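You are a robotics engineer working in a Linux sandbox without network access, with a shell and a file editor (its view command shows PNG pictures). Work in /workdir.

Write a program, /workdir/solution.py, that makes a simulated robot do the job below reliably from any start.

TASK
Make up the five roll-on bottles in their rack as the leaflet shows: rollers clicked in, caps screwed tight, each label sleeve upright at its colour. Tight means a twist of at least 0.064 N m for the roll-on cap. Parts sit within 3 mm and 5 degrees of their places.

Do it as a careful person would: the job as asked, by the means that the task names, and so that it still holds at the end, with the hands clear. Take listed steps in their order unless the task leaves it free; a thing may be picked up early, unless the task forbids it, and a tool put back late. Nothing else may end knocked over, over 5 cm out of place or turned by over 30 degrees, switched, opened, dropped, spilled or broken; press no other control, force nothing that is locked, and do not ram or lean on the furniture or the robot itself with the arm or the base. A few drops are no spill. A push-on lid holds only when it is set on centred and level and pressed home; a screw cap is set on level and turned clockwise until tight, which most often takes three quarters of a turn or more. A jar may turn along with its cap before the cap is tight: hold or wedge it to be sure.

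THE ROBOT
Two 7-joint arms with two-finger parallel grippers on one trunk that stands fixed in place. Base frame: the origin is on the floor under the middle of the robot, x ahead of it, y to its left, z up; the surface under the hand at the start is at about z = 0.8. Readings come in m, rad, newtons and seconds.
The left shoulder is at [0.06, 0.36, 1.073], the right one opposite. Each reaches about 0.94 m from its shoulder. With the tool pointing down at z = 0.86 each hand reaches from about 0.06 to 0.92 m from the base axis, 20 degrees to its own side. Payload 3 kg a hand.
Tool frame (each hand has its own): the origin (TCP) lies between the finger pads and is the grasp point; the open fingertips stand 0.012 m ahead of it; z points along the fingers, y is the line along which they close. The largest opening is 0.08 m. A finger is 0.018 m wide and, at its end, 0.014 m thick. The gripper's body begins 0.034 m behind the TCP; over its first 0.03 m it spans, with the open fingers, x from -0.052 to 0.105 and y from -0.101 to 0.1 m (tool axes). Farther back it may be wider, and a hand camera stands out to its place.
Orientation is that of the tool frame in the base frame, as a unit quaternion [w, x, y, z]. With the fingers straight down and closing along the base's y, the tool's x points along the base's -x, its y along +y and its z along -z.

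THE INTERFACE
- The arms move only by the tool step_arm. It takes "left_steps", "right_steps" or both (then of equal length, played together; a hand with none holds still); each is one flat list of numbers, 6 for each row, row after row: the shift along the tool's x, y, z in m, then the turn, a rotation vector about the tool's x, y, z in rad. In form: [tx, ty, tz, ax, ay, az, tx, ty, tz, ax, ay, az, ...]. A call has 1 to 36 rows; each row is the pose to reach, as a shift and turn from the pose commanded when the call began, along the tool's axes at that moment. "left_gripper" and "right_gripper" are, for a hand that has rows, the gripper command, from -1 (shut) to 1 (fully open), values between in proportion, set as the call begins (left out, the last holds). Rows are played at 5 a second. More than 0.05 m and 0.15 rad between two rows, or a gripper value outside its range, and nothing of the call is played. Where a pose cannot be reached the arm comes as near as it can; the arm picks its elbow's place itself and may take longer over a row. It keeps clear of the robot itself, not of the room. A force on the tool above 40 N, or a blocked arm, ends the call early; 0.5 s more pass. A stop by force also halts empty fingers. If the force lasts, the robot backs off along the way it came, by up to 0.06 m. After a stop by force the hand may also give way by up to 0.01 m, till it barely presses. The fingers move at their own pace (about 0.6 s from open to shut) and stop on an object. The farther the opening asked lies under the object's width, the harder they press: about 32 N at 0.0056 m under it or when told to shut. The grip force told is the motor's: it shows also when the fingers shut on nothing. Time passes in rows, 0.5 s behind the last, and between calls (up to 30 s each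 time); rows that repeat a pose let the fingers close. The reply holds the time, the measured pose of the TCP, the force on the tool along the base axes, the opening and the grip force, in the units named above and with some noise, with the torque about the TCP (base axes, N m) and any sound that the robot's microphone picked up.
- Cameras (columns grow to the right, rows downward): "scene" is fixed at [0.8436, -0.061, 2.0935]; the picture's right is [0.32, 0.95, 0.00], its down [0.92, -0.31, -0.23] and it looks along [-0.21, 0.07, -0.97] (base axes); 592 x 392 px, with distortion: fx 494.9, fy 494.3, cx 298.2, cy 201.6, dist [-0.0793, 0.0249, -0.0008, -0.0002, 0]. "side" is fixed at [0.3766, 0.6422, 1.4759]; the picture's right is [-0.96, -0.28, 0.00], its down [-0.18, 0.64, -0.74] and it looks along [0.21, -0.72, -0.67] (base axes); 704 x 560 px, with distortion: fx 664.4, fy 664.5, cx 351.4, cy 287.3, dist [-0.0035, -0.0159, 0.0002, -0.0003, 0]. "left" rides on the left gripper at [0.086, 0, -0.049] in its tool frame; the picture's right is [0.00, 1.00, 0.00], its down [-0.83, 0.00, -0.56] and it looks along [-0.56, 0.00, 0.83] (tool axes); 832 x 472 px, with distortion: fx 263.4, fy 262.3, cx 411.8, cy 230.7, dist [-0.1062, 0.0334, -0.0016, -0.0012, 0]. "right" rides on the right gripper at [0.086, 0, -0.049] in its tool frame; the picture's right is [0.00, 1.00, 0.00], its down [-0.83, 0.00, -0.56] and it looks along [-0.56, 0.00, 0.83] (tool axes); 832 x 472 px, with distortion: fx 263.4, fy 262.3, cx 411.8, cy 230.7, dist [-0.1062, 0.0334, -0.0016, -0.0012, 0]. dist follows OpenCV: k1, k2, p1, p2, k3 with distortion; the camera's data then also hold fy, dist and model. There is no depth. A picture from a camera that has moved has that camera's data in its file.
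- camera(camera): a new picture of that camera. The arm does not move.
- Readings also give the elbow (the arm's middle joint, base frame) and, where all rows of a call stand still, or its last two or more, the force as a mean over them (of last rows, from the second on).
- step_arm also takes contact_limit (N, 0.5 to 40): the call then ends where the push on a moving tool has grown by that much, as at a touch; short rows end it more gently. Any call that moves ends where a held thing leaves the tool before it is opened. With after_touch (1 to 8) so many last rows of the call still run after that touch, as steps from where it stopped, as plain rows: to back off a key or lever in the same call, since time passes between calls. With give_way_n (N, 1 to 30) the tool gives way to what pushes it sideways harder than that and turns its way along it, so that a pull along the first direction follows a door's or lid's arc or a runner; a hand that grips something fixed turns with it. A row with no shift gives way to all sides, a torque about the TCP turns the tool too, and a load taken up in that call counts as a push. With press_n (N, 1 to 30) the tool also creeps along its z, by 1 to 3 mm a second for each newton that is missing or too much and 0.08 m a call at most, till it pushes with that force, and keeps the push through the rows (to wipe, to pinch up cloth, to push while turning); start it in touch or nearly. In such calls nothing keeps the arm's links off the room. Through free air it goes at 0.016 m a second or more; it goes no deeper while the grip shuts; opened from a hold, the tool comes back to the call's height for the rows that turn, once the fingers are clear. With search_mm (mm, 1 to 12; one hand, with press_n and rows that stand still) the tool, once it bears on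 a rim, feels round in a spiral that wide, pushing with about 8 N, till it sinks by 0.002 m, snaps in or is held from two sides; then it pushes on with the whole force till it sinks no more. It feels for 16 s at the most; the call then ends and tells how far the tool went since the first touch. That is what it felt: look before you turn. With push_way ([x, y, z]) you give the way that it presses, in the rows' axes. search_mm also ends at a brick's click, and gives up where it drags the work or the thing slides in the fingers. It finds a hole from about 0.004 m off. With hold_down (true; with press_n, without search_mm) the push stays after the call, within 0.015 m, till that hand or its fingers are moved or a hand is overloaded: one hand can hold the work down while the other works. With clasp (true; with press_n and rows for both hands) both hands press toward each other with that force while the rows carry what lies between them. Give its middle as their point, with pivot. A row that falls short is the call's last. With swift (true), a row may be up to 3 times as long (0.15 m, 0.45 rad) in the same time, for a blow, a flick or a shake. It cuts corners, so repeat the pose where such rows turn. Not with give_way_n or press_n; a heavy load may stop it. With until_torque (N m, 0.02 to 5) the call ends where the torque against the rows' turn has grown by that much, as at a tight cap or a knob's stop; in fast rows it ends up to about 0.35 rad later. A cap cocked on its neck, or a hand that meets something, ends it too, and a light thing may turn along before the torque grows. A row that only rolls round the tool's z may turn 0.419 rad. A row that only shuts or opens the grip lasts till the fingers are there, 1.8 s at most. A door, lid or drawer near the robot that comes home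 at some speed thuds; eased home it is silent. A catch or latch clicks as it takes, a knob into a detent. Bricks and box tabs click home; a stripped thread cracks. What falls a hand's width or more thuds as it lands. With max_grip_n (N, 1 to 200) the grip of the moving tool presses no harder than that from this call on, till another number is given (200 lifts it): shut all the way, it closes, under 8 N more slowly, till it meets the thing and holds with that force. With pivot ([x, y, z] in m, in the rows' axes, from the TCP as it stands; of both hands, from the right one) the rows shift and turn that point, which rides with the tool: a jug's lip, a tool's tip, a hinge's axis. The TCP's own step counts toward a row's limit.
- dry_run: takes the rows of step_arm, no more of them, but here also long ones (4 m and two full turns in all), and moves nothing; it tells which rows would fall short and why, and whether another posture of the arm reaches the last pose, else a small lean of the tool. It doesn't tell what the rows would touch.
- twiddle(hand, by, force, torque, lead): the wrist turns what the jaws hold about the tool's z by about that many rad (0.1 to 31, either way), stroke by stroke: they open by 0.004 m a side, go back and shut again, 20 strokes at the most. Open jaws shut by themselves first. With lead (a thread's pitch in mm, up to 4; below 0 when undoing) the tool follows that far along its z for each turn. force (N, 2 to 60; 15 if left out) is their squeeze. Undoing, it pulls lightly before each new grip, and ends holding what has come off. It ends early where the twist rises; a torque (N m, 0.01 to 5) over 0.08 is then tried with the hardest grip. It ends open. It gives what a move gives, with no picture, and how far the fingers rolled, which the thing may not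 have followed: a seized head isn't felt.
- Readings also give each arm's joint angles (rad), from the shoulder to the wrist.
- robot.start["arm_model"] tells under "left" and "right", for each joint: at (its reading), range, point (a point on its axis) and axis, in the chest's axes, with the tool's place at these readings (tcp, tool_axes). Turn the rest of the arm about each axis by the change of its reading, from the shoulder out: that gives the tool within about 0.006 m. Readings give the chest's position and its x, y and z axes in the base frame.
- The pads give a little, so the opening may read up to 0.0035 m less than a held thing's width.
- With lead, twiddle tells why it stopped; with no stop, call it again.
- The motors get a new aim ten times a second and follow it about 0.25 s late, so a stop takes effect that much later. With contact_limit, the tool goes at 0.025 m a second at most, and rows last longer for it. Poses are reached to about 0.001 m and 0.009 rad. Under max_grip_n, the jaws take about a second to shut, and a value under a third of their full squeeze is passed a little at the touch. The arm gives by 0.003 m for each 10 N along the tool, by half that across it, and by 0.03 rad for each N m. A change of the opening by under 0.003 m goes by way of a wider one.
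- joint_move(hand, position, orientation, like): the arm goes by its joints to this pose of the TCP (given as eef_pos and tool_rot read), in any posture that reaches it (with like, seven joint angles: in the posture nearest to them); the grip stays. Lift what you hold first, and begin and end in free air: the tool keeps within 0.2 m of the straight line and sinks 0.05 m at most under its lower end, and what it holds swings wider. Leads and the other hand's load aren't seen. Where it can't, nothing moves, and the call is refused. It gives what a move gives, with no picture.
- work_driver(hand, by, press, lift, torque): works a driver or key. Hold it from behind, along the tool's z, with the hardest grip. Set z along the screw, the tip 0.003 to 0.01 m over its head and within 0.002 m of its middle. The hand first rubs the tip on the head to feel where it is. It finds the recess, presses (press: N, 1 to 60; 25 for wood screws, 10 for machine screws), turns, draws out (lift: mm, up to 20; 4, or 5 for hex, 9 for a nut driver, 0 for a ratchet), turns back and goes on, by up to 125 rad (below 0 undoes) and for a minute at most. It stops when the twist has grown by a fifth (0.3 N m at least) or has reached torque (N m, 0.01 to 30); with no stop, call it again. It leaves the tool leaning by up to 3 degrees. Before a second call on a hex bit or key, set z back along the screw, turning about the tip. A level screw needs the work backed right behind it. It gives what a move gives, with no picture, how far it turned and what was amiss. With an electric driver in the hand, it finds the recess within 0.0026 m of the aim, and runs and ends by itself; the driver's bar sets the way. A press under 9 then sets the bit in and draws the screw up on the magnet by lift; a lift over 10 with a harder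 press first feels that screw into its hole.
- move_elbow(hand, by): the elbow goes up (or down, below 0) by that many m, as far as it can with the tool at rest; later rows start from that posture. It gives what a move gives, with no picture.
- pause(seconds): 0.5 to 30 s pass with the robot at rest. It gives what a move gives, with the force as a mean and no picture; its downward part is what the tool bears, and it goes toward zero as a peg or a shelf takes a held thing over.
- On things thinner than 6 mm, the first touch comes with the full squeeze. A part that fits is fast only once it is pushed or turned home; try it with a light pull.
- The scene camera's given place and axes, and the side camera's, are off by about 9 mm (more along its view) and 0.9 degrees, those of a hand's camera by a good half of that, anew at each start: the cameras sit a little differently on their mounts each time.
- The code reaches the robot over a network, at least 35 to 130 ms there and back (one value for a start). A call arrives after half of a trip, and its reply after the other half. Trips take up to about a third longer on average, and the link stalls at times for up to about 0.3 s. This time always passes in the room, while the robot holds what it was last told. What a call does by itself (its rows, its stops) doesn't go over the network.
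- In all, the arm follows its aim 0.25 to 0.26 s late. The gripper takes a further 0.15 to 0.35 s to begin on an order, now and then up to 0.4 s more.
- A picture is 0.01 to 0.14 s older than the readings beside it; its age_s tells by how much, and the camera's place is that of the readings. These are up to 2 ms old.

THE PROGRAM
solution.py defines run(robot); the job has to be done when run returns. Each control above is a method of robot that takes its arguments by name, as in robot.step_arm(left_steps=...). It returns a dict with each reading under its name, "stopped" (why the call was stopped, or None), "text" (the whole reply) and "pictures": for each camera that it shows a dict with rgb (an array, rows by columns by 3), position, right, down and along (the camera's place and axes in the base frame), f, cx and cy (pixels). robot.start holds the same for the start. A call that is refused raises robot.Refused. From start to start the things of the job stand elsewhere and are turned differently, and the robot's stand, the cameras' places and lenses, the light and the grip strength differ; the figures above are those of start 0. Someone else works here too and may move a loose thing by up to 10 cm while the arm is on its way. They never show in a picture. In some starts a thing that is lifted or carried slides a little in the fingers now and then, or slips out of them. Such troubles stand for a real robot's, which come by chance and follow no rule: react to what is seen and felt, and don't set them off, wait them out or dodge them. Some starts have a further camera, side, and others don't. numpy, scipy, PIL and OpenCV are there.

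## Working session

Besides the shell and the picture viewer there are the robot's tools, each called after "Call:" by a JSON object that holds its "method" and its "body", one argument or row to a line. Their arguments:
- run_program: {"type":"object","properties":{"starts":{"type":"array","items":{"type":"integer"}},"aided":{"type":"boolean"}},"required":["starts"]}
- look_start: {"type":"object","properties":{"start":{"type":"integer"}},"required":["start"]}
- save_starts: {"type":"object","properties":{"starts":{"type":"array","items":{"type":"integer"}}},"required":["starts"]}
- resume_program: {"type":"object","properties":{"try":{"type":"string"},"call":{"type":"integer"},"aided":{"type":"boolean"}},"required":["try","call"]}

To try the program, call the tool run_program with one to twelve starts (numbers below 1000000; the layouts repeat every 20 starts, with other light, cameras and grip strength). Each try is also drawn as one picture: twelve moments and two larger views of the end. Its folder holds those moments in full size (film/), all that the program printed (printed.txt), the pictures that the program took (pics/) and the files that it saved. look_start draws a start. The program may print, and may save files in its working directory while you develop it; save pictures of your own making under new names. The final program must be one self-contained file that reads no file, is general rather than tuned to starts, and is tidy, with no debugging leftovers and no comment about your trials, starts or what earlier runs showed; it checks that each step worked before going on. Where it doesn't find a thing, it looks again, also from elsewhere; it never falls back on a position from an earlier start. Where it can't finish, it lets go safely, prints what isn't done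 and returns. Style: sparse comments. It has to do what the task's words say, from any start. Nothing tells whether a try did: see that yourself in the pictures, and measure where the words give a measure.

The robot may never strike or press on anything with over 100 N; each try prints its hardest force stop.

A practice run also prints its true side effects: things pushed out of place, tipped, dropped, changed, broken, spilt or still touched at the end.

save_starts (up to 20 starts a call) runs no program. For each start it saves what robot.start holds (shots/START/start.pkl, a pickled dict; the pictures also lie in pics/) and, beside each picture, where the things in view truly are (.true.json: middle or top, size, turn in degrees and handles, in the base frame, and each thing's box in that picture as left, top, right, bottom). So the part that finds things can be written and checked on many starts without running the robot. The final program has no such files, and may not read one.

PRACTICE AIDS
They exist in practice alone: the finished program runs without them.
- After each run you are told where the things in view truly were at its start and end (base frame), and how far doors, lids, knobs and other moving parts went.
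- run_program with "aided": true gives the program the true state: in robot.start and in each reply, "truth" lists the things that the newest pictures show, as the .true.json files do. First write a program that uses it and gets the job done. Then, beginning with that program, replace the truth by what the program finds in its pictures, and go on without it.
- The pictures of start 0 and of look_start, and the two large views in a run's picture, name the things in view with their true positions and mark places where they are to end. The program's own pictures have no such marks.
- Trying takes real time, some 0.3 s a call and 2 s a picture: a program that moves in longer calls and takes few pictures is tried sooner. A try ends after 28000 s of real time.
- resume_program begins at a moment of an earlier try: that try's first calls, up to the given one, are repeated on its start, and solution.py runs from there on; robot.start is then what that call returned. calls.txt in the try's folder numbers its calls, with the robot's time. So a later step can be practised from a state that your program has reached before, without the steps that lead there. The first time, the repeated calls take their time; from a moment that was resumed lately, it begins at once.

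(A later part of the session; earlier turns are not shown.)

```bash
cd /workdir && cat src/a_head.py src/g_job.py
```

```text
"""Make up five roll-on bottles in their rack: bottles, rollers, caps, then label sleeves."""
from collections import Counter
from contextlib import suppress
from dataclasses import dataclass, field
from itertools import product

import cv2
import numpy as np
from scipy.ndimage import gaussian_filter1d
from scipy.optimize import least_squares, linear_sum_assignment
from scipy.spatial import cKDTree
from scipy.spatial.transform import Rotation

MM = 1e-3
TABLE_ABOUT = 0.8
UP = np.array([0.0, 0.0, 1.0])
TOOL_DOWN = np.diag([-1.0, 1.0, -1.0])
CAMERA_PLACE = np.array([0.086, 0.0, -0.049])
CAMERA_AXES = np.array([[0, 1, 0], [-0.8269, 0, -0.5624], [-0.5624, 0, 0.8269]]).T
TIP, WIDE = 12 * MM, 80 * MM
WRIST_BACK, WRIST_ASIDE, WRIST_TURN, STRETCH = 0.207, 0.088, 2.55, 0.708

RACK_HALF = np.array([130, 33]) * MM
RACK_HEIGHT, HOLES = 28 * MM, range(5)
HOLE_PITCH, HOLE_ROW, HOLE_RADIUS = 50 * MM, 8 * MM, 12.6 * MM
LABEL_ROW, LABEL_HALF = -21 * MM, np.array([22.1, 9.0]) * MM
LEAFLET_HALF_WIDTH, LEAFLET_SLOPE, CLUTTER_HEIGHT = 0.23, 0.35, 13 * MM

# The steps in the leaflet's order, with the height of each part's foot over the table once it is in place.
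SEATS = {"bottle": 8 * MM, "roller": 68 * MM, "cap": 64 * MM, "sleeve": 28 * MM}
MOUTHS = {"bottle": 28 * MM, "roller": 76 * MM, "cap": 92 * MM, "sleeve": 96 * MM}
RELEASE_SHORT = {"bottle": [0, 8 * MM], "roller": [1 * MM], "cap": [7 * MM], "sleeve": [16 * MM, 30 * MM, 45 * MM]}
# Middle and half width of the hue in degrees, and least saturation.
HUES = {"purple": (283, 28, 0.2), "green": (112, 35, 0.2), "yellow": (51, 8, 0.55), "pink": (354, 13, 0.2),
        "blue": (205, 28, 0.2)}
CAP_GRIP, CAP_TRAVEL, CAP_DOWN = 26 * MM, 7 * MM, 1.6 * MM
CAP_LEAD, CAP_TORQUE = 3 * MM / (2 * np.pi), 0.11
AMPLE_ROOM, PATIENCE = 12 * MM, 7
SLANTS = (0, 0.2, -0.2, 0.35, -0.35, 0.55, -0.55)
HEADINGS = [np.array([np.cos(angle), np.sin(angle), 0]) for angle in np.arange(16) * np.pi / 8]
NUDGES = np.array([[0, 0, 0], [1, 0, 0], [-1, 0, 0], [0, 1, 0], [0, -1, 0]]) * 0.7 * MM
# Distance ahead, height over the table and outward yaw of the hand in successive surveys.
SWEEPS = [(0.57, 0.19, 0), (0.65, 0.17, 0.4), (0.53, 0.16, -0.3)]
# Shift from the middle of the rack's top, yaw and lean.
CALIBRATION_VIEWS = [([-0.04, 0.07, 0.1], 1.1, 0), ([-0.04, 0.05, 0.1], -0.6, 0), ([-0.06, 0, 0.12], 0, -0.35),
                     ([-0.04, -0.07, 0.1], -1.1, 0), ([-0.03, -0.06, 0.09], 0.3, 0)]


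def unit(v):
    return v / np.maximum(np.linalg.norm(v, axis=-1, keepdims=True), 1e-12)


def ramp(x, zero, one):
    return np.clip((x - zero) / (one - zero), 0, 1)


def wrap(angle):
    return (angle + np.pi) % (2 * np.pi) - np.pi


def spin(yaw):
    return Rotation.from_euler("z", yaw).as_matrix()


def turned(vector):
    return Rotation.from_rotvec(vector).as_matrix()


def apart(a, b):
    return np.linalg.norm(np.asarray(a)[..., :2] - np.asarray(b)[..., :2], axis=-1)


def at(point, z):
    return np.array([point[0], point[1], z])


def grid(low, high, step, z):
    x, y = np.meshgrid(np.arange(low[0], high[0] + 1e-9, step), np.arange(low[1], high[1] + 1e-9, step),
                       indexing="ij")
    return np.dstack([x, y, np.full(x.shape, z)])


def grasp_of(kind, slant=0.0, height=None, contact=(0, 0, 0)):
    """A part in the tool frame, slanted against the fingers, with the given height of it at the contact point."""
    axis = np.array([-np.sin(slant), 0, -np.cos(slant)])
    return Part(kind, np.array(contact) * MM - axis * (height or SHAPES[kind].grip), axis)


def grasps_for(part):
    """The ways to hold a part, best first. Only the first one for a lying part can stand it up again."""
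    kind, shape = part.kind, part.shape
    if part.standing:
        return [grasp_of(kind, slant) for slant in SLANTS] + [grasp_of(kind, 0, shape.grip + 6 * MM)]
    across = [grasp_of(kind, side * np.pi / 2 + slant, 0.53 * shape.height, (0, 0, 8))
              for slant in (0, 0.35, -0.35) for side in (1, -1)]
    by_ends = [Part(kind, [0, 0, 8 * MM] - axis * shape.height / 2, axis) for axis in np.outer((1, -1), [0.0, 1, 0])]
    return [grasp_of(kind, 0.63, 0.72 * shape.height, (-5.5, 0, 8.2))] + across + by_ends


class Job:
    def __init__(self, robot):
        self.hands = [Hand(robot, "left"), Hand(robot, "right")]
        self.active, self.bench = self.hands[0], None
        self.surveys, self.just_surveyed = -1, True

    @property
    def table(self):
        return self.bench.table if self.bench else TABLE_ABOUT

    def other(self, hand):
        return self.hands[hand is self.hands[0]]

    def safe_height(self, hand, lean=0.0):
        hanging = max(TIP, hand.load.surface()[:, 2].max()) if hand.load else TIP
        tallest = MOUTHS["sleeve"] if self.bench and any(self.bench.placed) else SHAPES["bottle"].height
        return self.table + tallest + 15 * MM + hanging + 0.03 * max(abs(hand.pose.lean), abs(lean))

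    def rise(self, hand):
        if hand.place[2] < self.safe_height(hand) - 5 * MM:
            hand.go(hand.pose.at_height(self.safe_height(hand)))

    def cross(self, hand, goal, gap=None):
        """Go up, across and gently down to the goal."""
        start, safe = hand.pose, self.safe_height(hand, goal.lean)
        ends = [pose.at_height(max(safe, pose.place[2])) for pose in (start, goal)]
        straightened = [Pose(end.place, end.yaw) for end in ends if abs(end.lean) > 0.4]
        hand.go(ends[0], *straightened, ends[1], gap=gap)
        if goal.place[2] < safe and hand.lower(goal, step=5 * MM):
            raise Setback(f"something is in the {hand.name} hand's way")

    def park(self, hand):
        if np.linalg.norm(hand.place - hand.home.place) > 0.02:
            self.cross(hand, hand.home)

    def travel(self, hand, goal, gap=None):
        self.park(self.other(hand))
        self.active = hand
        self.cross(hand, goal, gap)

    def look_from(self, hand, place, yaw=0.0, lean=0.0):
        self.travel(hand, hand.within_reach(Pose(np.array(place), yaw, lean)), None if hand.load else WIDE)
        return hand.look()

    def sweep(self, hand):
        x, z, yaw = SWEEPS[self.surveys % len(SWEEPS)]
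        return [self.look_from(hand, [x, hand.side * y, self.table + z], hand.side * yaw) for y in (0.35, 0.21, 0.07)]

    def feel_rack(self, hand, rack):
        """Touch the rack's top with the shut fingers to learn its height."""
        spot = min(rack.world([[-0.09, 0, 0], [0.09, 0, 0]]), key=lambda point: apart(point, hand.shoulder))
        self.travel(hand, Pose(spot + UP * (TIP + 0.02)), 0)
        touched = hand.lower(Pose(spot + UP * (TIP - 0.02)))
        DEV.log('rack height', (hand.place[2] - TIP) * 1e3)  #DEV
        if not touched:
            raise Setback("the rack is not where it was seen")
        return Rack(at(rack.top, hand.place[2] - TIP), rack.yaw)

    def get_bearings(self):
        """Find the rack, calibrate both hand cameras on it and take stock of the table."""
        views, close_views, height = [], [], None
        self.surveys += 1
        for hand in self.hands:
            hand.mount = np.zeros(6)
            sweep = self.sweep(hand)
            rack = search_rack(sweep, height or TABLE_ABOUT + RACK_HEIGHT)
            if rack is None:
                raise Setback("the rack is not in sight")
            if height is None:
                rack = self.feel_rack(hand, rack)
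                height = rack.top[2]
            close = [self.look_from(hand, rack.top + shift, yaw, lean) for shift, yaw, lean in CALIBRATION_VIEWS]
            rack = calibrate(close + sweep[-1:], rack)
            DEV.log('calibrated', hand.name, hand.mount * 1e3, rack and rack.top * 1e3, rack and np.degrees(rack.yaw))  #DEV
            if rack is None:
                raise Setback("the views of the rack do not agree")
            views, close_views = views + sweep, close_views + close
        self.bench = Bench(rack, close_views)
        DEV.log('leaflet', (self.bench.leaflet.foot - rack.top) * 1e3, self.bench.leaflet.yaw)  #DEV
        self.bench.find_parts(views, fallen_too=False)
        if self.bench.missing():
            self.survey()

    def view_rack(self, hand):
        return self.look_from(hand, self.bench.rack.top + [-0.03, 0.04 * hand.side, 0.14], 0, -0.15)

    def survey(self):
        self.surveys += 1
        views = []
        for hand in [self.active] if self.active.load else [self.active, self.other(self.active)]:
            views += self.sweep(hand) + [self.view_rack(hand)]
        required(self.bench.find_rack(views), "the rack is not in sight")
        self.bench.find_parts(views, fallen_too=True)
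        self.bench.review_rack(views)
        self.just_surveyed = True

    def plan(self, hand, load, goal, least=3 * MM, full_rack=None):
        """The roomiest pose that has the load at the goal, with the least margin asked for; or None."""
        obstacles, best, found = self.bench.obstacles(goal, full_rack), -np.inf, None
        for pose in sorted(map(hand.unwound, poses_holding(load, goal)), key=lambda pose: abs(pose.yaw)):
            twist = 3 * MM * abs(pose.yaw)
            if AMPLE_ROOM - twist > best and hand.works_at(pose, least - 6 * MM):
                room = clearance(pose, opening(load), obstacles, self.table)
                worth = min(room, AMPLE_ROOM) - twist - 4 * max(0, 3 * MM - room)
                if room > least and worth > best:
                    best, found = worth, pose
        return found

    def plan_grasp(self, hand, part, least=3 * MM):
        return next((load for load in grasps_for(part) if self.plan(hand, load, part, least)), None)

    def plan_insertion(self, hand, load, step, hole, least=1.5 * MM):
        """The pose in which to let go of a part at its hole; a sleeve slides the last of the way by itself."""
        seat = self.bench.seated(step, hole)
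        poses = (self.plan(hand, load, seat.moved(UP * short), least) for short in RELEASE_SHORT[step])
        return next(filter(None, poses), None)

    def plan_spot(self, hand, load, near, taker, rack=None):
        """A free place to stand the load, or else to lay it, at which the taker can grip it in the best way."""
        rack, obstacles = rack or self.bench.rack, self.bench.obstacles(Part(load.kind, near))
        for spot, axis in product(self.bench.free_spots(near), [UP] if load.axis[2] < -0.7 else HEADINGS):
            goal = resting(load.kind, spot, axis)
            if rack.distance(spot) > 0.04 and taker.reaches(Pose(goal.middle), 0.01) \
                    and goal.distance(obstacles).min() > 5 * MM and self.plan(hand, load, goal, 5 * MM) \
                    and self.plan(taker, grasps_for(goal)[0], goal, 5 * MM, rack):
                return goal
        raise Setback("there is no free spot on the table")

    def sight(self, hand, part):
        """Look at a loose part from above, note exactly where it is, and make sure of its neighbours."""
        view = hand.look()
        found, match = locate([view], part, self.bench.parts(part))
        DEV.log('sight', part.kind, found.foot * 1e3, (found.foot - part.foot) * 1e3, match)  #DEV
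        if match < (0.45 if apart(found.foot, part.foot) < 2 * MM else 0.65):
            self.bench.loose.remove(part)
            raise Setback(f"the {part.name} is not where it was seen")
        mistaken = self.bench.lies_other_way([view], found)
        found = found.reversed() if mistaken else found
        part.foot, part.axis = found.foot, found.axis
        required(not mistaken, f"the {part.name} lies the other way round")
        if not self.just_surveyed and self.bench.disturbed(view, part.foot):
            raise Setback("things have been moved")
        self.just_surveyed = False

    def pick(self, hand, part, load):
        def aim():
            return required(self.plan(hand, load, part, 0), f"there is no room to grip the {part.name}")

        self.travel(hand, aim().at_height(self.safe_height(hand, aim().lean)), opening(load))
        self.sight(hand, part)
        pose = aim()
        above = pose.at_height(part.surface()[:, 2].max() + TIP + 8 * MM)
        hand.go(pose.at_height(hand.place[2]), above)
        hand.settle(above, MM)
        if hand.lower(pose, step=4 * MM):
            pose = pose.at_height(hand.place[2] + MM)
        view = hand.look()
        match = locate([view], part, self.bench.parts(part), 3 * MM)[1]
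        DEV.log('between', part.kind, match)  #DEV
        if match < 0.1:
            self.bench.loose.remove(part)
            raise Setback(f"the {part.name} is not between the fingers")
        if pose.to_world(load).foot[2] > part.foot[2] + 5 * MM:
            self.bench.bumps += [hand.place + hand.axes @ [0, side * (hand.gap / 2 + 9 * MM), TIP] for side in (-1, 1)]
            raise Setback(f"something is in the way at the {part.name}")
        if part.kind in HUES and part.standing:
            self.bench.prints.setdefault(part.kind, lettering(view, part))
        hand.settle(pose, 0.5 * MM)
        hand.grip(0)
        hand.load = load.moved((hand.pose.to_tool(part).middle - load.middle) * [1, 0, 1])
        DEV.log('load', hand.load.foot * 1e3, load.axis, hand.gap * 1e3)  #DEV
        self.bench.loose.remove(part)
        self.bench.bumps = []
        hand.check_grip()

    def inspect(self, hand):
        """Measure with both cameras how the load sits in the fingers."""
        helper = self.other(hand)
        place = np.array([self.bench.rack.top[0] - 0.11, 0.06 * hand.side, self.safe_height(hand) + 0.01])
        self.travel(hand, Pose(place, -0.8 * hand.side))
        self.cross(helper, Pose(place + [0, -0.19 * hand.side, 0.03], 1.5 * hand.side), WIDE)
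        hand.play(np.zeros((1, 6)))
        views = [hand.look(), helper.look()]
        slid, swung = locate_slid(views, hand.carried, hand.axes), locate_swung(views, hand.carried, hand.axes)
        found, match = swung if swung[1] > slid[1] + 0.1 else slid
        DEV.log('INSPECT', hand.load.foot * 1e3, hand.load.axis, hand.pose.to_tool(found).foot * 1e3, hand.pose.to_tool(found).axis, slid[1], swung[1])  #DEV
        if match > 0.55:
            hand.load = hand.pose.to_tool(found)
            hand.load.foot[1] -= hand.load.middle[1]

    def has_room(self, hand, pose, gap, part):
        return hand.reaches(pose, -8 * MM) and clearance(pose, gap, self.bench.obstacles(part), self.table) > 2 * MM

    def open_wide(self, hand, part):
        """A pad can catch on a part, so open as wide as there is room for and give it time to come free."""
        gaps = hand.gap + np.array([14.5, 16.5, 20.5, 25.5]) * MM
        gap = max((gap for gap in gaps if self.has_room(hand, hand.pose, gap, part)), default=gaps[0])
        hand.load = None
        hand.play(np.zeros((10, 6)), gap)

    def set_down(self, hand, goal):
        def aim():
            return required(self.plan(hand, hand.load, goal, MM), f"there is no room to set the {goal.name} down")

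        self.travel(hand, aim().shifted(UP * 0.015))
< truncated lines 305-327 >
... pose.shifted(UP * (self.table + MOUTHS[step] + 0.018 - foot[2])))
            view = hand.look()
            required(self.bench.find_rack([view]), "the rack is not in sight")
            if not hand.track_load(view) and attempt == 0:
                self.inspect(hand)
            elif apart(self.bench.rack.hole(hole), foot) < 4 * MM:
                return pose.shifted(at(self.bench.rack.hole(hole), foot[2]) - pose.to_world(hand.load).foot)
        raise Setback("the rack keeps moving")

    def insert(self, hand, step, hole):
        mouth = self.table + MOUTHS[step]
        for nudges in (NUDGES[[0, 0]], NUDGES):
            pose = self.hover(hand, step, hole)
            bottom = pose.to_world(hand.load).foot
            for nudge in nudges:
                aim = pose.shifted(bottom + spin(pose.yaw) @ nudge - pose.to_world(hand.load).foot)
                entry = aim.shifted(UP * (mouth + 2.5 * MM - bottom[2]))
                if not hand.lower(entry):
                    hand.settle(entry)
                    touched = hand.lower(aim.shifted(UP * (0 if step == "sleeve" else -5 * MM)))
                    required(touched or step in ("bottle", "sleeve"), f"nothing bears the {step}")
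                if hand.carried.foot[2] > bottom[2] + 2.5 * MM:
                    hand.track_load(hand.look())
                DEV.log('short', (hand.carried.foot[2] - bottom[2]) * 1e3)  #DEV
                if hand.carried.foot[2] < bottom[2] + 3.5 * MM:
                    return
                hand.go(hand.pose.shifted(UP * max(3 * MM, mouth + 5 * MM - hand.carried.foot[2])))
            self.inspect(hand)
        raise Setback(f"the {step} does not go in")

    def press_top(self, hand, seat, force):
        """Press on a part with the shut fingers; gives how far it stands proud of its seat."""
        home = Pose(seat.along(seat.shape.height + TIP), hand.pose.yaw)
        hand.go(hand.pose.at_height(home.place[2] + 0.014), home.shifted(UP * 0.014))
        hand.grip(0)
        hand.lower(home.shifted(UP * -(6 + force) * MM), force)
        DEV.log('proud', seat.kind, (hand.place[2] - home.place[2]) * 1e3)  #DEV
        required(hand.place[2] > home.place[2] - 2.5 * MM, f"the {seat.name} is not in its place")
        return hand.place[2] - home.place[2]

    def click_roller(self, hand, seat):
        for force in (12, 22, 32):
            proud = self.press_top(hand, seat, force)
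            if (proud < 1.2 * MM and "snap" in hand.sounds) or (proud < 0.8 * MM and force > 20):
                return
        raise Setback("the roller does not click in")

    def turn_cap(self, hand, seat, proud, angle):
        """Turn the cap in strokes, pressing so that the bottle stays put; tells whether the twist rose."""
        def free(yaw):
            return self.has_room(hand, Pose(seat.along(CAP_GRIP), yaw), opening(seat), seat)

        way, total, stopped = np.sign(angle), 0.0, None
        first, last = (side * 0.1 * next((k for k in range(17) if not free(side * 0.1 * (k + 1))), 17)
                       for side in (way, -way))
        required(abs(first - last) > 0.3, "there is no room to turn the cap")
        while abs(total) < abs(angle) and not stopped:
            start = Pose(seat.along(CAP_GRIP + np.clip(proud - MM - CAP_LEAD * total, 0, CAP_TRAVEL)), first)
            if abs(hand.gap - opening(seat)) > 2 * MM:
                hand.grip(opening(seat))
            if hand.place[2] > start.place[2] + 8 * MM:
                required(not hand.lower(Pose(start.place, hand.pose.yaw)), "the fingers miss the cap")
            hand.go(start)
            hand.settle(start, 0.45 * MM)
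            hand.grip(0)
            required(hand.gap > seat.shape.radius * 1.7, "the cap is not on its bottle")
            press = 18 if way < 0 or proud - CAP_LEAD * (total + first - last) < 1.3 * MM else 7
            stopped = hand.twist(first - last, 0.2, press, CAP_TORQUE * (2 - way))
            if way > 0 and "torque" in (stopped or ""):
                stopped = hand.twist(np.clip(hand.pose.yaw - last, 0.1, 0.4), 0.05, 22, 1.15 * CAP_TORQUE)
            total += first - hand.pose.yaw
            DEV.log('stroke', total, hand.place * 1e3, stopped)  #DEV
        self.open_wide(hand, seat)
        return "torque" in (stopped or "")

    def tighten_cap(self, hand, hole, just_placed):
        seat = self.bench.seated("cap", hole)
        proud = CAP_TRAVEL if just_placed else self.press_top(hand, seat, 3)
        if not just_placed:
            self.look_at_hole(hand, hole)
            if proud > CAP_DOWN:
                self.turn_cap(hand, seat, proud, min(proud - CAP_TRAVEL, 0) / CAP_LEAD - 2)
                self.look_at_hole(hand, hole)
                seat, proud = self.bench.seated("cap", hole), CAP_TRAVEL
        required(self.turn_cap(hand, seat, proud, proud / CAP_LEAD + 2 * np.pi), "the cap does not come tight")
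        required(self.press_top(hand, seat, 3) < CAP_DOWN, "the cap has seized before it is down")

    def look_at_hole(self, hand, hole):
        self.travel(hand, Pose(at(self.bench.rack.hole(hole), self.safe_height(hand))), 0.05)
        view = hand.look()
        required(self.bench.find_rack([view]), "the rack is not in sight")
        return view

    def finish(self, hand, step, hole, just_placed=False):
        """Make a placed part fast and see that it sits right."""
        if not just_placed:
            hand.sounds = ""
            self.look_at_hole(hand, hole)
        seat = self.bench.seated(step, hole)
        if step == "roller":
            self.click_roller(hand, seat)
        elif step == "cap":
            self.tighten_cap(hand, hole, just_placed)
        elif step == "bottle" and not just_placed:
            required(self.press_top(hand, seat, 4) < 2.5 * MM, "the bottle does not go down")
        elif step == "sleeve" and not just_placed:
            rim = Pose(seat.along(seat.shape.height + TIP), required(self.plan_insertion(
                hand, grasp_of(seat.kind), step, hole), "there is no room to push the sleeve down").yaw)
            self.travel(hand, rim.shifted(UP * 0.05), 2 * SHAPES["cap"].radius + 2 * MM)
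            hand.settle(rim.shifted(UP * 0.047))
            hand.lower(rim, 6)
        match = self.bench.seat_match([self.look_at_hole(hand, hole)], step, hole)
        DEV.log('seated', step, hole, match)  #DEV
        felt = step in ("roller", "cap") or (step == "bottle" and not just_placed)
        required(match > (0.17 if felt else 0.4), f"the {seat.name} does not look right")
        self.bench.finished.add((step, hole))

    def install(self, hand, part, load, step, hole):
        DEV.log('INSTALL', hand.name, step, hole, part.foot * 1e3, load.axis)  #DEV
        self.pick(hand, part, load)
        hand.sounds = ""
        self.insert(hand, step, hole)
        hand.release()
        self.bench.note_placed(step, hole)
        self.finish(hand, step, hole, just_placed=True)

    def serves(self, hand, rack, hole, spare=0.0):
        return hand.works_at(Pose(rack.hole(hole) + UP * 0.06), spare)

    def in_reach(self, rack, spare):
        return all(any(self.serves(hand, rack, hole, spare) for hand in self.hands)
                   and self.bench.leaflet.distance(rack.hole(hole)) > 0.03 + spare for hole in HOLES)

    def pull_rack(self):
        """Slide the rack the least distance that brings every hole within reach and clear of the leaflet."""
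        bench = self.bench
        shifts = sorted(grid((-0.04, -0.04), (0, 0.04), 2 * MM, 0).reshape(-1, 3), key=np.linalg.norm)
        goals = (Rack(bench.rack.top + shift, bench.rack.yaw) for shift in shifts if np.linalg.norm(shift) < 0.042)
        goal = required(next((goal for goal in goals if self.in_reach(goal, 0.01)), None), "the rack is out of reach")
        DEV.log('PULL', (goal.top - bench.rack.top) * 1e3)  #DEV
        if self.relay_any(self.shut_in_by(goal), goal):
            return

        def hold(hole):
            if hole % 1:
                return Pose(bench.rack.hole(hole) + UP * 3 * MM, wrap(2 * bench.rack.yaw + np.pi) / 2)
            return Pose(bench.rack.hole(hole) + UP * (0.062 if "cap" in bench.placed[hole] else 0.04), 0.3)

        # Pinch the wood between two holes, or else take hold of a bottle that stands in one.
        holds = [hole for hole in (2, 1, 3, 0, 4) if bench.placed[hole]] or [1.5, 2.5, 0.5, 3.5]
        hole, hand = required(next(((hole, hand) for hole in holds for hand in self.hands
                                    if hand.reaches(hold(hole), -4 * MM)), None), "the rack is out of reach")
        gap, lift = (HOLE_PITCH - 14 * MM, UP * 0.013) if hole % 1 else (opening(grasp_of("bottle")), UP * 0.035)
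        self.travel(hand, hold(hole).shifted(UP * 0.05), gap)
        bench.find_rack([hand.look()])
        if apart(hold(hole).place, hand.place) > 5 * MM:
            raise Setback("the rack has been moved")
        hand.go(hold(hole).shifted(lift))
        hand.settle(hold(hole).shifted(lift))
        if hand.lower(hold(hole)):
            raise Setback("the fingers miss their hold on the rack")
        hand.grip(0)
        hand.follow(hand.pose.way_to(hold(hole).shifted(goal.top - bench.rack.top), 4 * MM, 0.1), contact_limit=15)
        hand.grip(gap)
        self.rise(hand)
        bench.rack = goal
        bench.find_rack([hand.look()])

    def relay_any(self, parts, rack=None):
        """Move the first of these parts that can be gripped to a free spot; tells whether there was one."""
        for least, part in product((3 * MM, 0.5 * MM), parts):
            for hand in sorted(self.hands, key=lambda hand: apart(hand.shoulder, part.foot)):
                if self.plan_grasp(hand, part, least):
                    self.relay(hand, part, hand, rack)
                    return True
        return False

    def shut_in_by(self, rack):
        """The loose parts that are in this rack's way, or could not be gripped once it is full."""
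        def free(part):
            return part.kind == "bottle" or any(self.plan(hand, load, part, 3 * MM, rack)
                                                for load in grasps_for(part)[:3] for hand in self.hands)

        return [part for part in self.bench.loose if rack.distance(part.middle) < 0.09 and (
            not free(part) or (rack is not self.bench.rack and rack.distance(part.surface()).min() < 6 * MM))]

    def takers(self, hole):
        hands = [hand for hand in self.hands if self.serves(hand, self.bench.rack, hole)]
        return sorted(hands, key=lambda hand: apart(hand.shoulder, self.bench.rack.hole(hole)))

    def advance(self, step):
        """Put one more part of this step in its place, or bring one to the hand that can."""
        bench, choices = self.bench, []
        wanted = {hole: bench.seated(step, hole).kind for hole in HOLES if step not in bench.placed[hole]}
        parts = required([part for part in bench.loose if part.kind in wanted.values()], f"a {step} is missing")
        for part in parts:
            grasps = {hand: load for hand in self.hands if (load := self.plan_grasp(hand, part))}
            for hole in [hole for hole, kind in wanted.items() if kind == part.kind]:
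                takers = self.takers(hole)
                for (hand, load), taker in product(grasps.items(), takers):
                    cost = 8 * (taker is not hand) + 20 * apart(load.axis, UP) + len(grasps) + len(takers) \
                        + 0.5 * (hand is not self.active) + apart(taker.shoulder, bench.rack.hole(hole)) \
                        - apart(self.other(hand).shoulder, part.foot)
                    choices.append((cost, hand, part, load, taker, hole))
        if not choices:
            bench.bumps = []
            crowd = [other for other in bench.loose if apart(other.middle, parts[0].middle) < 0.06]
            required(self.relay_any(crowd), f"a {step} is out of reach")
            return
        _, hand, part, load, taker, hole = min(choices, key=lambda choice: choice[0])
        if taker is hand and (load.axis[2] == -1 or self.plan_insertion(hand, load, step, hole, 3 * MM)):
            self.install(hand, part, load, step, hole)
        else:
            self.relay(hand, part, taker if part.standing else hand)

    def act(self):
        bench, to_do = self.bench, self.bench.to_do()
        DEV.checkpoint(self)  #DEV
        step = to_do[0][0] if to_do else None
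        unfinished = [hole for hole in HOLES if (step, hole) in to_do and step in bench.placed[hole]]
        if not to_do:
            self.survey()
        elif not self.in_reach(bench.rack, 0 if any(bench.placed) else 6 * MM):
            self.pull_rack()
        elif unfinished:
            self.finish(self.takers(unfinished[0])[0], step, unfinished[0])
        elif step != "bottle" or not self.relay_any(self.shut_in_by(bench.rack)):
            self.advance(step)

    def recover(self):
        """Look at the table afresh and put down what is still in the hand."""
        hand = self.active
        if hand.load is None and hand.gap > 5 * MM:
            hand.grip(hand.gap + 4 * MM)
        self.survey()
        if hand.load:
            self.set_down(hand, self.plan_spot(hand, hand.load, hand.place, hand))
            self.survey()

    def persist(self, action, remaining):
        """Repeat the action until nothing remains, recovering from setbacks for as long as there is progress."""
        least, failures, upset = remaining(), 0, False
        while remaining() and failures < PATIENCE:
            try:
                if upset and self.bench:
                    self.recover()
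                upset = False
                action()
                failures += 0.25
            except (Setback, ValueError) as setback:
                DEV.log('SETBACK', setback)  #DEV
                print(f"Setback: {setback}.")
                upset, failures = True, failures + 1
            if remaining() < least:
                least, failures = remaining(), 0

    def withdraw(self):
        """Put down whatever is still held and take the hands clear."""
        for hand in (self.other(self.active), self.active):
            with suppress(Setback):
                if hand.load:
                    hand.lower(hand.pose.at_height(self.table + TIP))
                    hand.release()
            with suppress(Setback):
                self.park(hand)

    def work(self):
        self.persist(self.get_bearings, lambda: self.bench is None)
        if self.bench:
            self.persist(self.act, lambda: len(self.bench.to_do()) or not self.just_surveyed)
        self.withdraw()
        if self.bench is None:
            print("Not done: the rack was not found, so no bottle is made up.")
        elif self.bench.to_do():
            print("Not done:", ", ".join(f"{step} at {self.bench.colours[hole]}" for step, hole in self.bench.to_do()))
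        else:
            print("All five bottles are made up.")


def run(robot):
    DEV.begin(robot)  #DEV
    Job(robot).work()
```

```bash
cd /workdir && cat src/e_hand.py && sed -n 218,250p src/g_job.py
```

```text
class Setback(Exception):
    """A step did not go as planned."""


def required(found, complaint):
    if not found:
        raise Setback(complaint)
    return found


@dataclass
class Pose:
    """A place of the TCP; lean tips the fingers away from the camera's side."""
    place: np.ndarray
    yaw: float = 0.0
    lean: float = 0.0

    @property
    def axes(self):
        return Rotation.from_euler("ZY", [self.yaw, -self.lean]).as_matrix() @ TOOL_DOWN

    def shifted(self, shift):
        return Pose(self.place + shift, self.yaw, self.lean)

    def at_height(self, z):
        return Pose(at(self.place, z), self.yaw, self.lean)

    def way_to(self, goal, step, turn):
        shift, yaw, lean = goal.place - self.place, goal.yaw - self.yaw, goal.lean - self.lean
        count = int(max(np.linalg.norm(shift) / step, np.hypot(yaw, lean) / turn)) + 1
        return [Pose(self.place + shift * t, self.yaw + yaw * t, self.lean + lean * t)
                for t in np.arange(1, count + 1) / count]

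    def to_world(self, part):
        return Part(part.kind, self.place + self.axes @ part.foot, self.axes @ part.axis)

    def to_tool(self, part):
        return Part(part.kind, (part.foot - self.place) @ self.axes, part.axis @ self.axes)


def opening(load):
    return (load.shape.height if abs(load.axis[1]) > 0.9 else 2 * load.shape.radius) + 7 * MM


class Hand:
    def __init__(self, robot, name):
        self.robot, self.name, self.side = robot, name, 1 if name == "left" else -1
        start = robot.start
        self.shoulder = np.add(start["chest position"], start["arm_model"][name]["point"][0])
        self.home = Pose(self.shoulder + [0.36, 0.06 * self.side, 0])
        self.mount, self.offsets, self.load, self.sounds = np.zeros(6), [], None, ""
        self.read(start)

    def read(self, reply):
        self.place = np.array(reply[f"{self.name}_eef_pos"])
        self.axes = Rotation.from_quat(np.roll(reply[f"{self.name}_tool_rot"], -1)).as_matrix()
        self.gap = reply[f"{self.name}_finger_gap"]
        self.force = np.array(reply[f"{self.name}_contact_force"])  #DEV
        self.sounds += str(reply.get("heard", ""))

    def easiest_yaw(self, place):
        away = place - self.shoulder
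        return np.arctan2(away[1], away[0]) - self.side * np.pi / 4

    def unwound(self, pose):
        middle = self.easiest_yaw(pose.place)
        return Pose(pose.place, middle + wrap(pose.yaw - middle), pose.lean)

    @property
    def pose(self):
        yaw = np.arctan2(-self.axes[0, 1], self.axes[1, 1])
        return self.unwound(Pose(self.place, yaw, np.arctan2(-self.axes[2, 0], -self.axes[2, 2])))

    @property
    def carried(self):
        return self.pose.to_world(self.load)

    def reaches(self, pose, spare=0.0):
        along = pose.axes[:, 2]
        arm = pose.place - WRIST_BACK * along - self.shoulder
        arm -= WRIST_ASIDE * unit(arm - (arm @ along) * along)
        return 0.25 < np.linalg.norm(arm) < STRETCH - spare and (self.shoulder + arm)[2] > TABLE_ABOUT + 0.125 \
            and abs(pose.yaw - self.easiest_yaw(pose.place)) < WRIST_TURN

    def works_at(self, pose, spare=0.0):
        return self.reaches(pose, spare) and self.reaches(pose.at_height(TABLE_ABOUT + 0.16), spare - 5 * MM)

    def within_reach(self, pose):
        while not self.reaches(pose, 0.01) and apart(pose.place, self.shoulder) > 0.5:
            pose = pose.shifted(unit(at(self.shoulder - pose.place, 0)) * 5 * MM)
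        return pose

    def rows(self, poses):
        return [np.r_[(pose.place - self.place) @ self.axes, Rotation.from_matrix(self.axes.T @ pose.axes).as_rotvec()]
                for pose in poses]

    def play(self, rows, gap=None, **options):
        options[f"{self.name}_steps"] = np.ravel(rows).tolist()
        if gap is not None:
            options[f"{self.name}_gripper"] = float(np.clip(2 * gap / WIDE - 1, -1, 1))
        try:
            reply = self.robot.step_arm(**options)
        except self.robot.Refused as refusal:
            raise Setback(f"a move was refused: {refusal}") from refusal
        self.read(reply)
        DEV.call(self, reply, options)  #DEV
        self.check_grip()
        return reply["stopped"]

    def follow(self, poses, gap=None, **options):
        """Go through the poses; tells why the arm stopped early, if it did."""
        for first in range(0, len(poses), 20):
            stopped = self.play(self.rows(poses[first:first + 20]), gap, **options)
            if stopped:
                return stopped
        return None

    def go(self, *goals, gap=None):
        poses = [self.pose]
        for goal in goals:
            poses += poses[-1].way_to(goal, 0.025 if self.load else 0.04, 0.13) + [goal]
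        stopped = self.follow(poses[1:], gap)
        if not stopped and 5 * MM < np.linalg.norm(self.place - goals[-1].place) < 0.03:
            stopped = self.follow([goals[-1]] * 2)
        if stopped or np.linalg.norm(self.place - goals[-1].place) > 8 * MM:
            raise Setback(f"the {self.name} arm stopped short: {stopped}")

    def settle(self, goal, within=0.25 * MM):
        for _ in range(5):
            if apart(self.place, goal.place) < within:
                break
            self.follow([goal] * 2)

    def lower(self, goal, force=3.0, step=3 * MM):
        """Go down gently; tells whether something was touched."""
        return bool(self.follow(self.pose.way_to(goal, step, 0.05), contact_limit=force))

    def grip(self, gap):
        self.play(np.zeros((4, 6)), gap)

    def twist(self, angle, step, press, torque):
        """Turn clockwise while pressing down; tells why the hand stopped early, if it did."""
        turns = np.r_[np.zeros(4), np.linspace(0, angle, int(abs(angle) / step) + 2)]
        stopped = self.play(np.outer(turns, np.eye(6)[5]), press_n=press, until_torque=torque)
        if not stopped:
            self.play(np.zeros((5, 6)), press_n=1)
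        return stopped

    def release(self):
        gap, self.load = opening(self.load), None
        self.grip(gap)

    def track_load(self, view):
        """Note how far the load has slid down between the pads; tells whether it was recognised there."""
        found, match = locate_slid([view], self.carried, self.axes)
        slide = (found.foot - self.carried.foot)[2]
        DEV.log('held', found.kind, slide * 1e3, match, self.gap * 1e3)  #DEV
        if match > 0.55 and abs(slide) > 1.5 * MM:
            self.load = self.pose.to_tool(self.carried.moved(UP * slide))
        return match > 0.45

    def check_grip(self):
        if self.load and self.gap < self.load.shape.radius:
            name, self.load = self.load.name, None
            raise Setback(f"the {name} is not in the fingers")
        # Fingers that have closed further on a bottle now hold it by its neck.
        if self.load and self.load.kind == "bottle" and self.gap < 19 * MM and self.load.foot[2] < 55 * MM:
            self.load = self.load.moved(self.load.axis * -18 * MM)

    def look(self):
        picture = self.robot.camera(camera=self.name)["pictures"][self.name]
        self.offsets.append(self.place + self.axes @ CAMERA_PLACE - picture["position"])
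        DEV.picture(self, picture)  #DEV
        return View(picture, np.mean(self.offsets, 0), self.mount, self.gap)


def gripper_boxes(gap):
    """Middles and half sizes, in the tool frame, of the fingers, palm, side block, camera, its strut and the wrist."""
    face = gap / 2 / MM
    finger = [(-9, 9, face, face + 14.5, -5, 12), (-10, 10, face, face + 17.5, -9, -5),
              (-10, 10, face, face + 21, -14, -9), (-11, 11, face + 3, face + 26, -34, -14)]
    boxes = finger + [(x0, x1, -y1, -y0, z0, z1) for x0, x1, y0, y1, z0, z1 in finger] + [
        (-20, 20, -102, 102, -107, -34), (-52, -20, -17, 17, -80, -44), (75, 97, -13, 13, -60, -46),
        (70, 108, -13, 13, -80, -60), (20, 70, -8, 8, -92, -62), (-48, 48, -90, 90, -260, -107)]
    boxes = np.reshape(boxes, (-1, 3, 2)) * MM
    return boxes.mean(2), np.diff(boxes)[..., 0] / 2


def clearance(pose, gap, obstacles, table):
    """The gripper's least distance from the obstacle points on its way down; negative if it would meet the table."""
    middles, halves = gripper_boxes(gap)
    axes = pose.axes
    if (pose.place[2] + middles @ axes[2] - halves @ abs(axes[2])).min() < table + 0.5 * MM:
        return -1.0
    near = obstacles[apart(obstacles, pose.place) < 0.14 + 0.25 * abs(pose.lean)] - pose.place
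    local = np.vstack([near - UP * lift * MM for lift in ((0, 9, 18) if abs(pose.lean) > 0.1 else (0,))]) @ axes
    return np.sqrt((np.maximum(abs(local[:, None] - middles) - halves, 0) ** 2).sum(-1).min(initial=1))


def poses_holding(load, goal):
    """The poses of the tool that bring a part held like this to the goal."""
    slant, heading = np.arctan2(-load.axis[0], -load.axis[2]), np.arctan2(goal.axis[1], goal.axis[0])
    if goal.standing:
        ways = [(yaw, slant) for yaw in np.radians(np.arange(-180, 180, 6)) if abs(load.axis[1]) < 0.9]
    elif abs(load.axis[1]) > 0.9:
        ways = [(heading - load.axis[1] * np.pi / 2, 0)]
    else:
        ways = [(heading, wrap(slant - np.pi / 2)), (heading + np.pi, wrap(slant + np.pi / 2))]
    poses = [Pose(goal.foot, yaw, lean) for yaw, lean in ways if abs(lean) < 1]
    return [pose.shifted(-pose.axes @ load.foot) for pose in poses]


    def set_down(self, hand, goal):
        def aim():
            return required(self.plan(hand, hand.load, goal, MM), f"there is no room to set the {goal.name} down")

        self.travel(hand, aim().shifted(UP * 0.015))
        if not hand.track_load(hand.look()):
            self.inspect(hand)
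            self.travel(hand, aim().shifted(UP * 0.015))
        hand.lower(hand.pose.shifted(goal.foot - hand.carried.foot - UP * 3 * MM), 2)
        if hand.carried.foot[2] > goal.foot[2] + 8 * MM:
            raise Setback("the spot is not free")
        self.open_wide(hand, goal)
        self.bench.loose.append(goal)

    def relay(self, hand, part, taker, rack=None):
        load = required(self.plan_grasp(hand, part) or self.plan_grasp(hand, part, 0.5 * MM),
                        f"there is no room to grip the {part.name}")
        goal = self.plan_spot(hand, load, part.foot, taker, rack)
        DEV.log('RELAY', hand.name, part.kind, part.foot * 1e3, goal.foot * 1e3)  #DEV
        self.pick(hand, part, load)
        self.set_down(hand, goal)

    def hover(self, hand, step, hole):
        """Bring the load over its hole, allowing for slides and for a moved rack; gives the pose for letting go."""
        for attempt in range(4):
            pose = required(self.plan_insertion(hand, hand.load, step, hole), f"there is no room to put in the {step}")
            foot = pose.to_world(hand.load).foot
            self.travel(hand, pose.shifted(UP * (self.table + MOUTHS[step] + 0.018 - foot[2])))
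            view = hand.look()
            required(self.bench.find_rack([view]), "the rack is not in sight")
            if not hand.track_load(view) and attempt == 0:
                self.inspect(hand)
            elif apart(self.bench.rack.hole(hole), foot) < 4 * MM:
```

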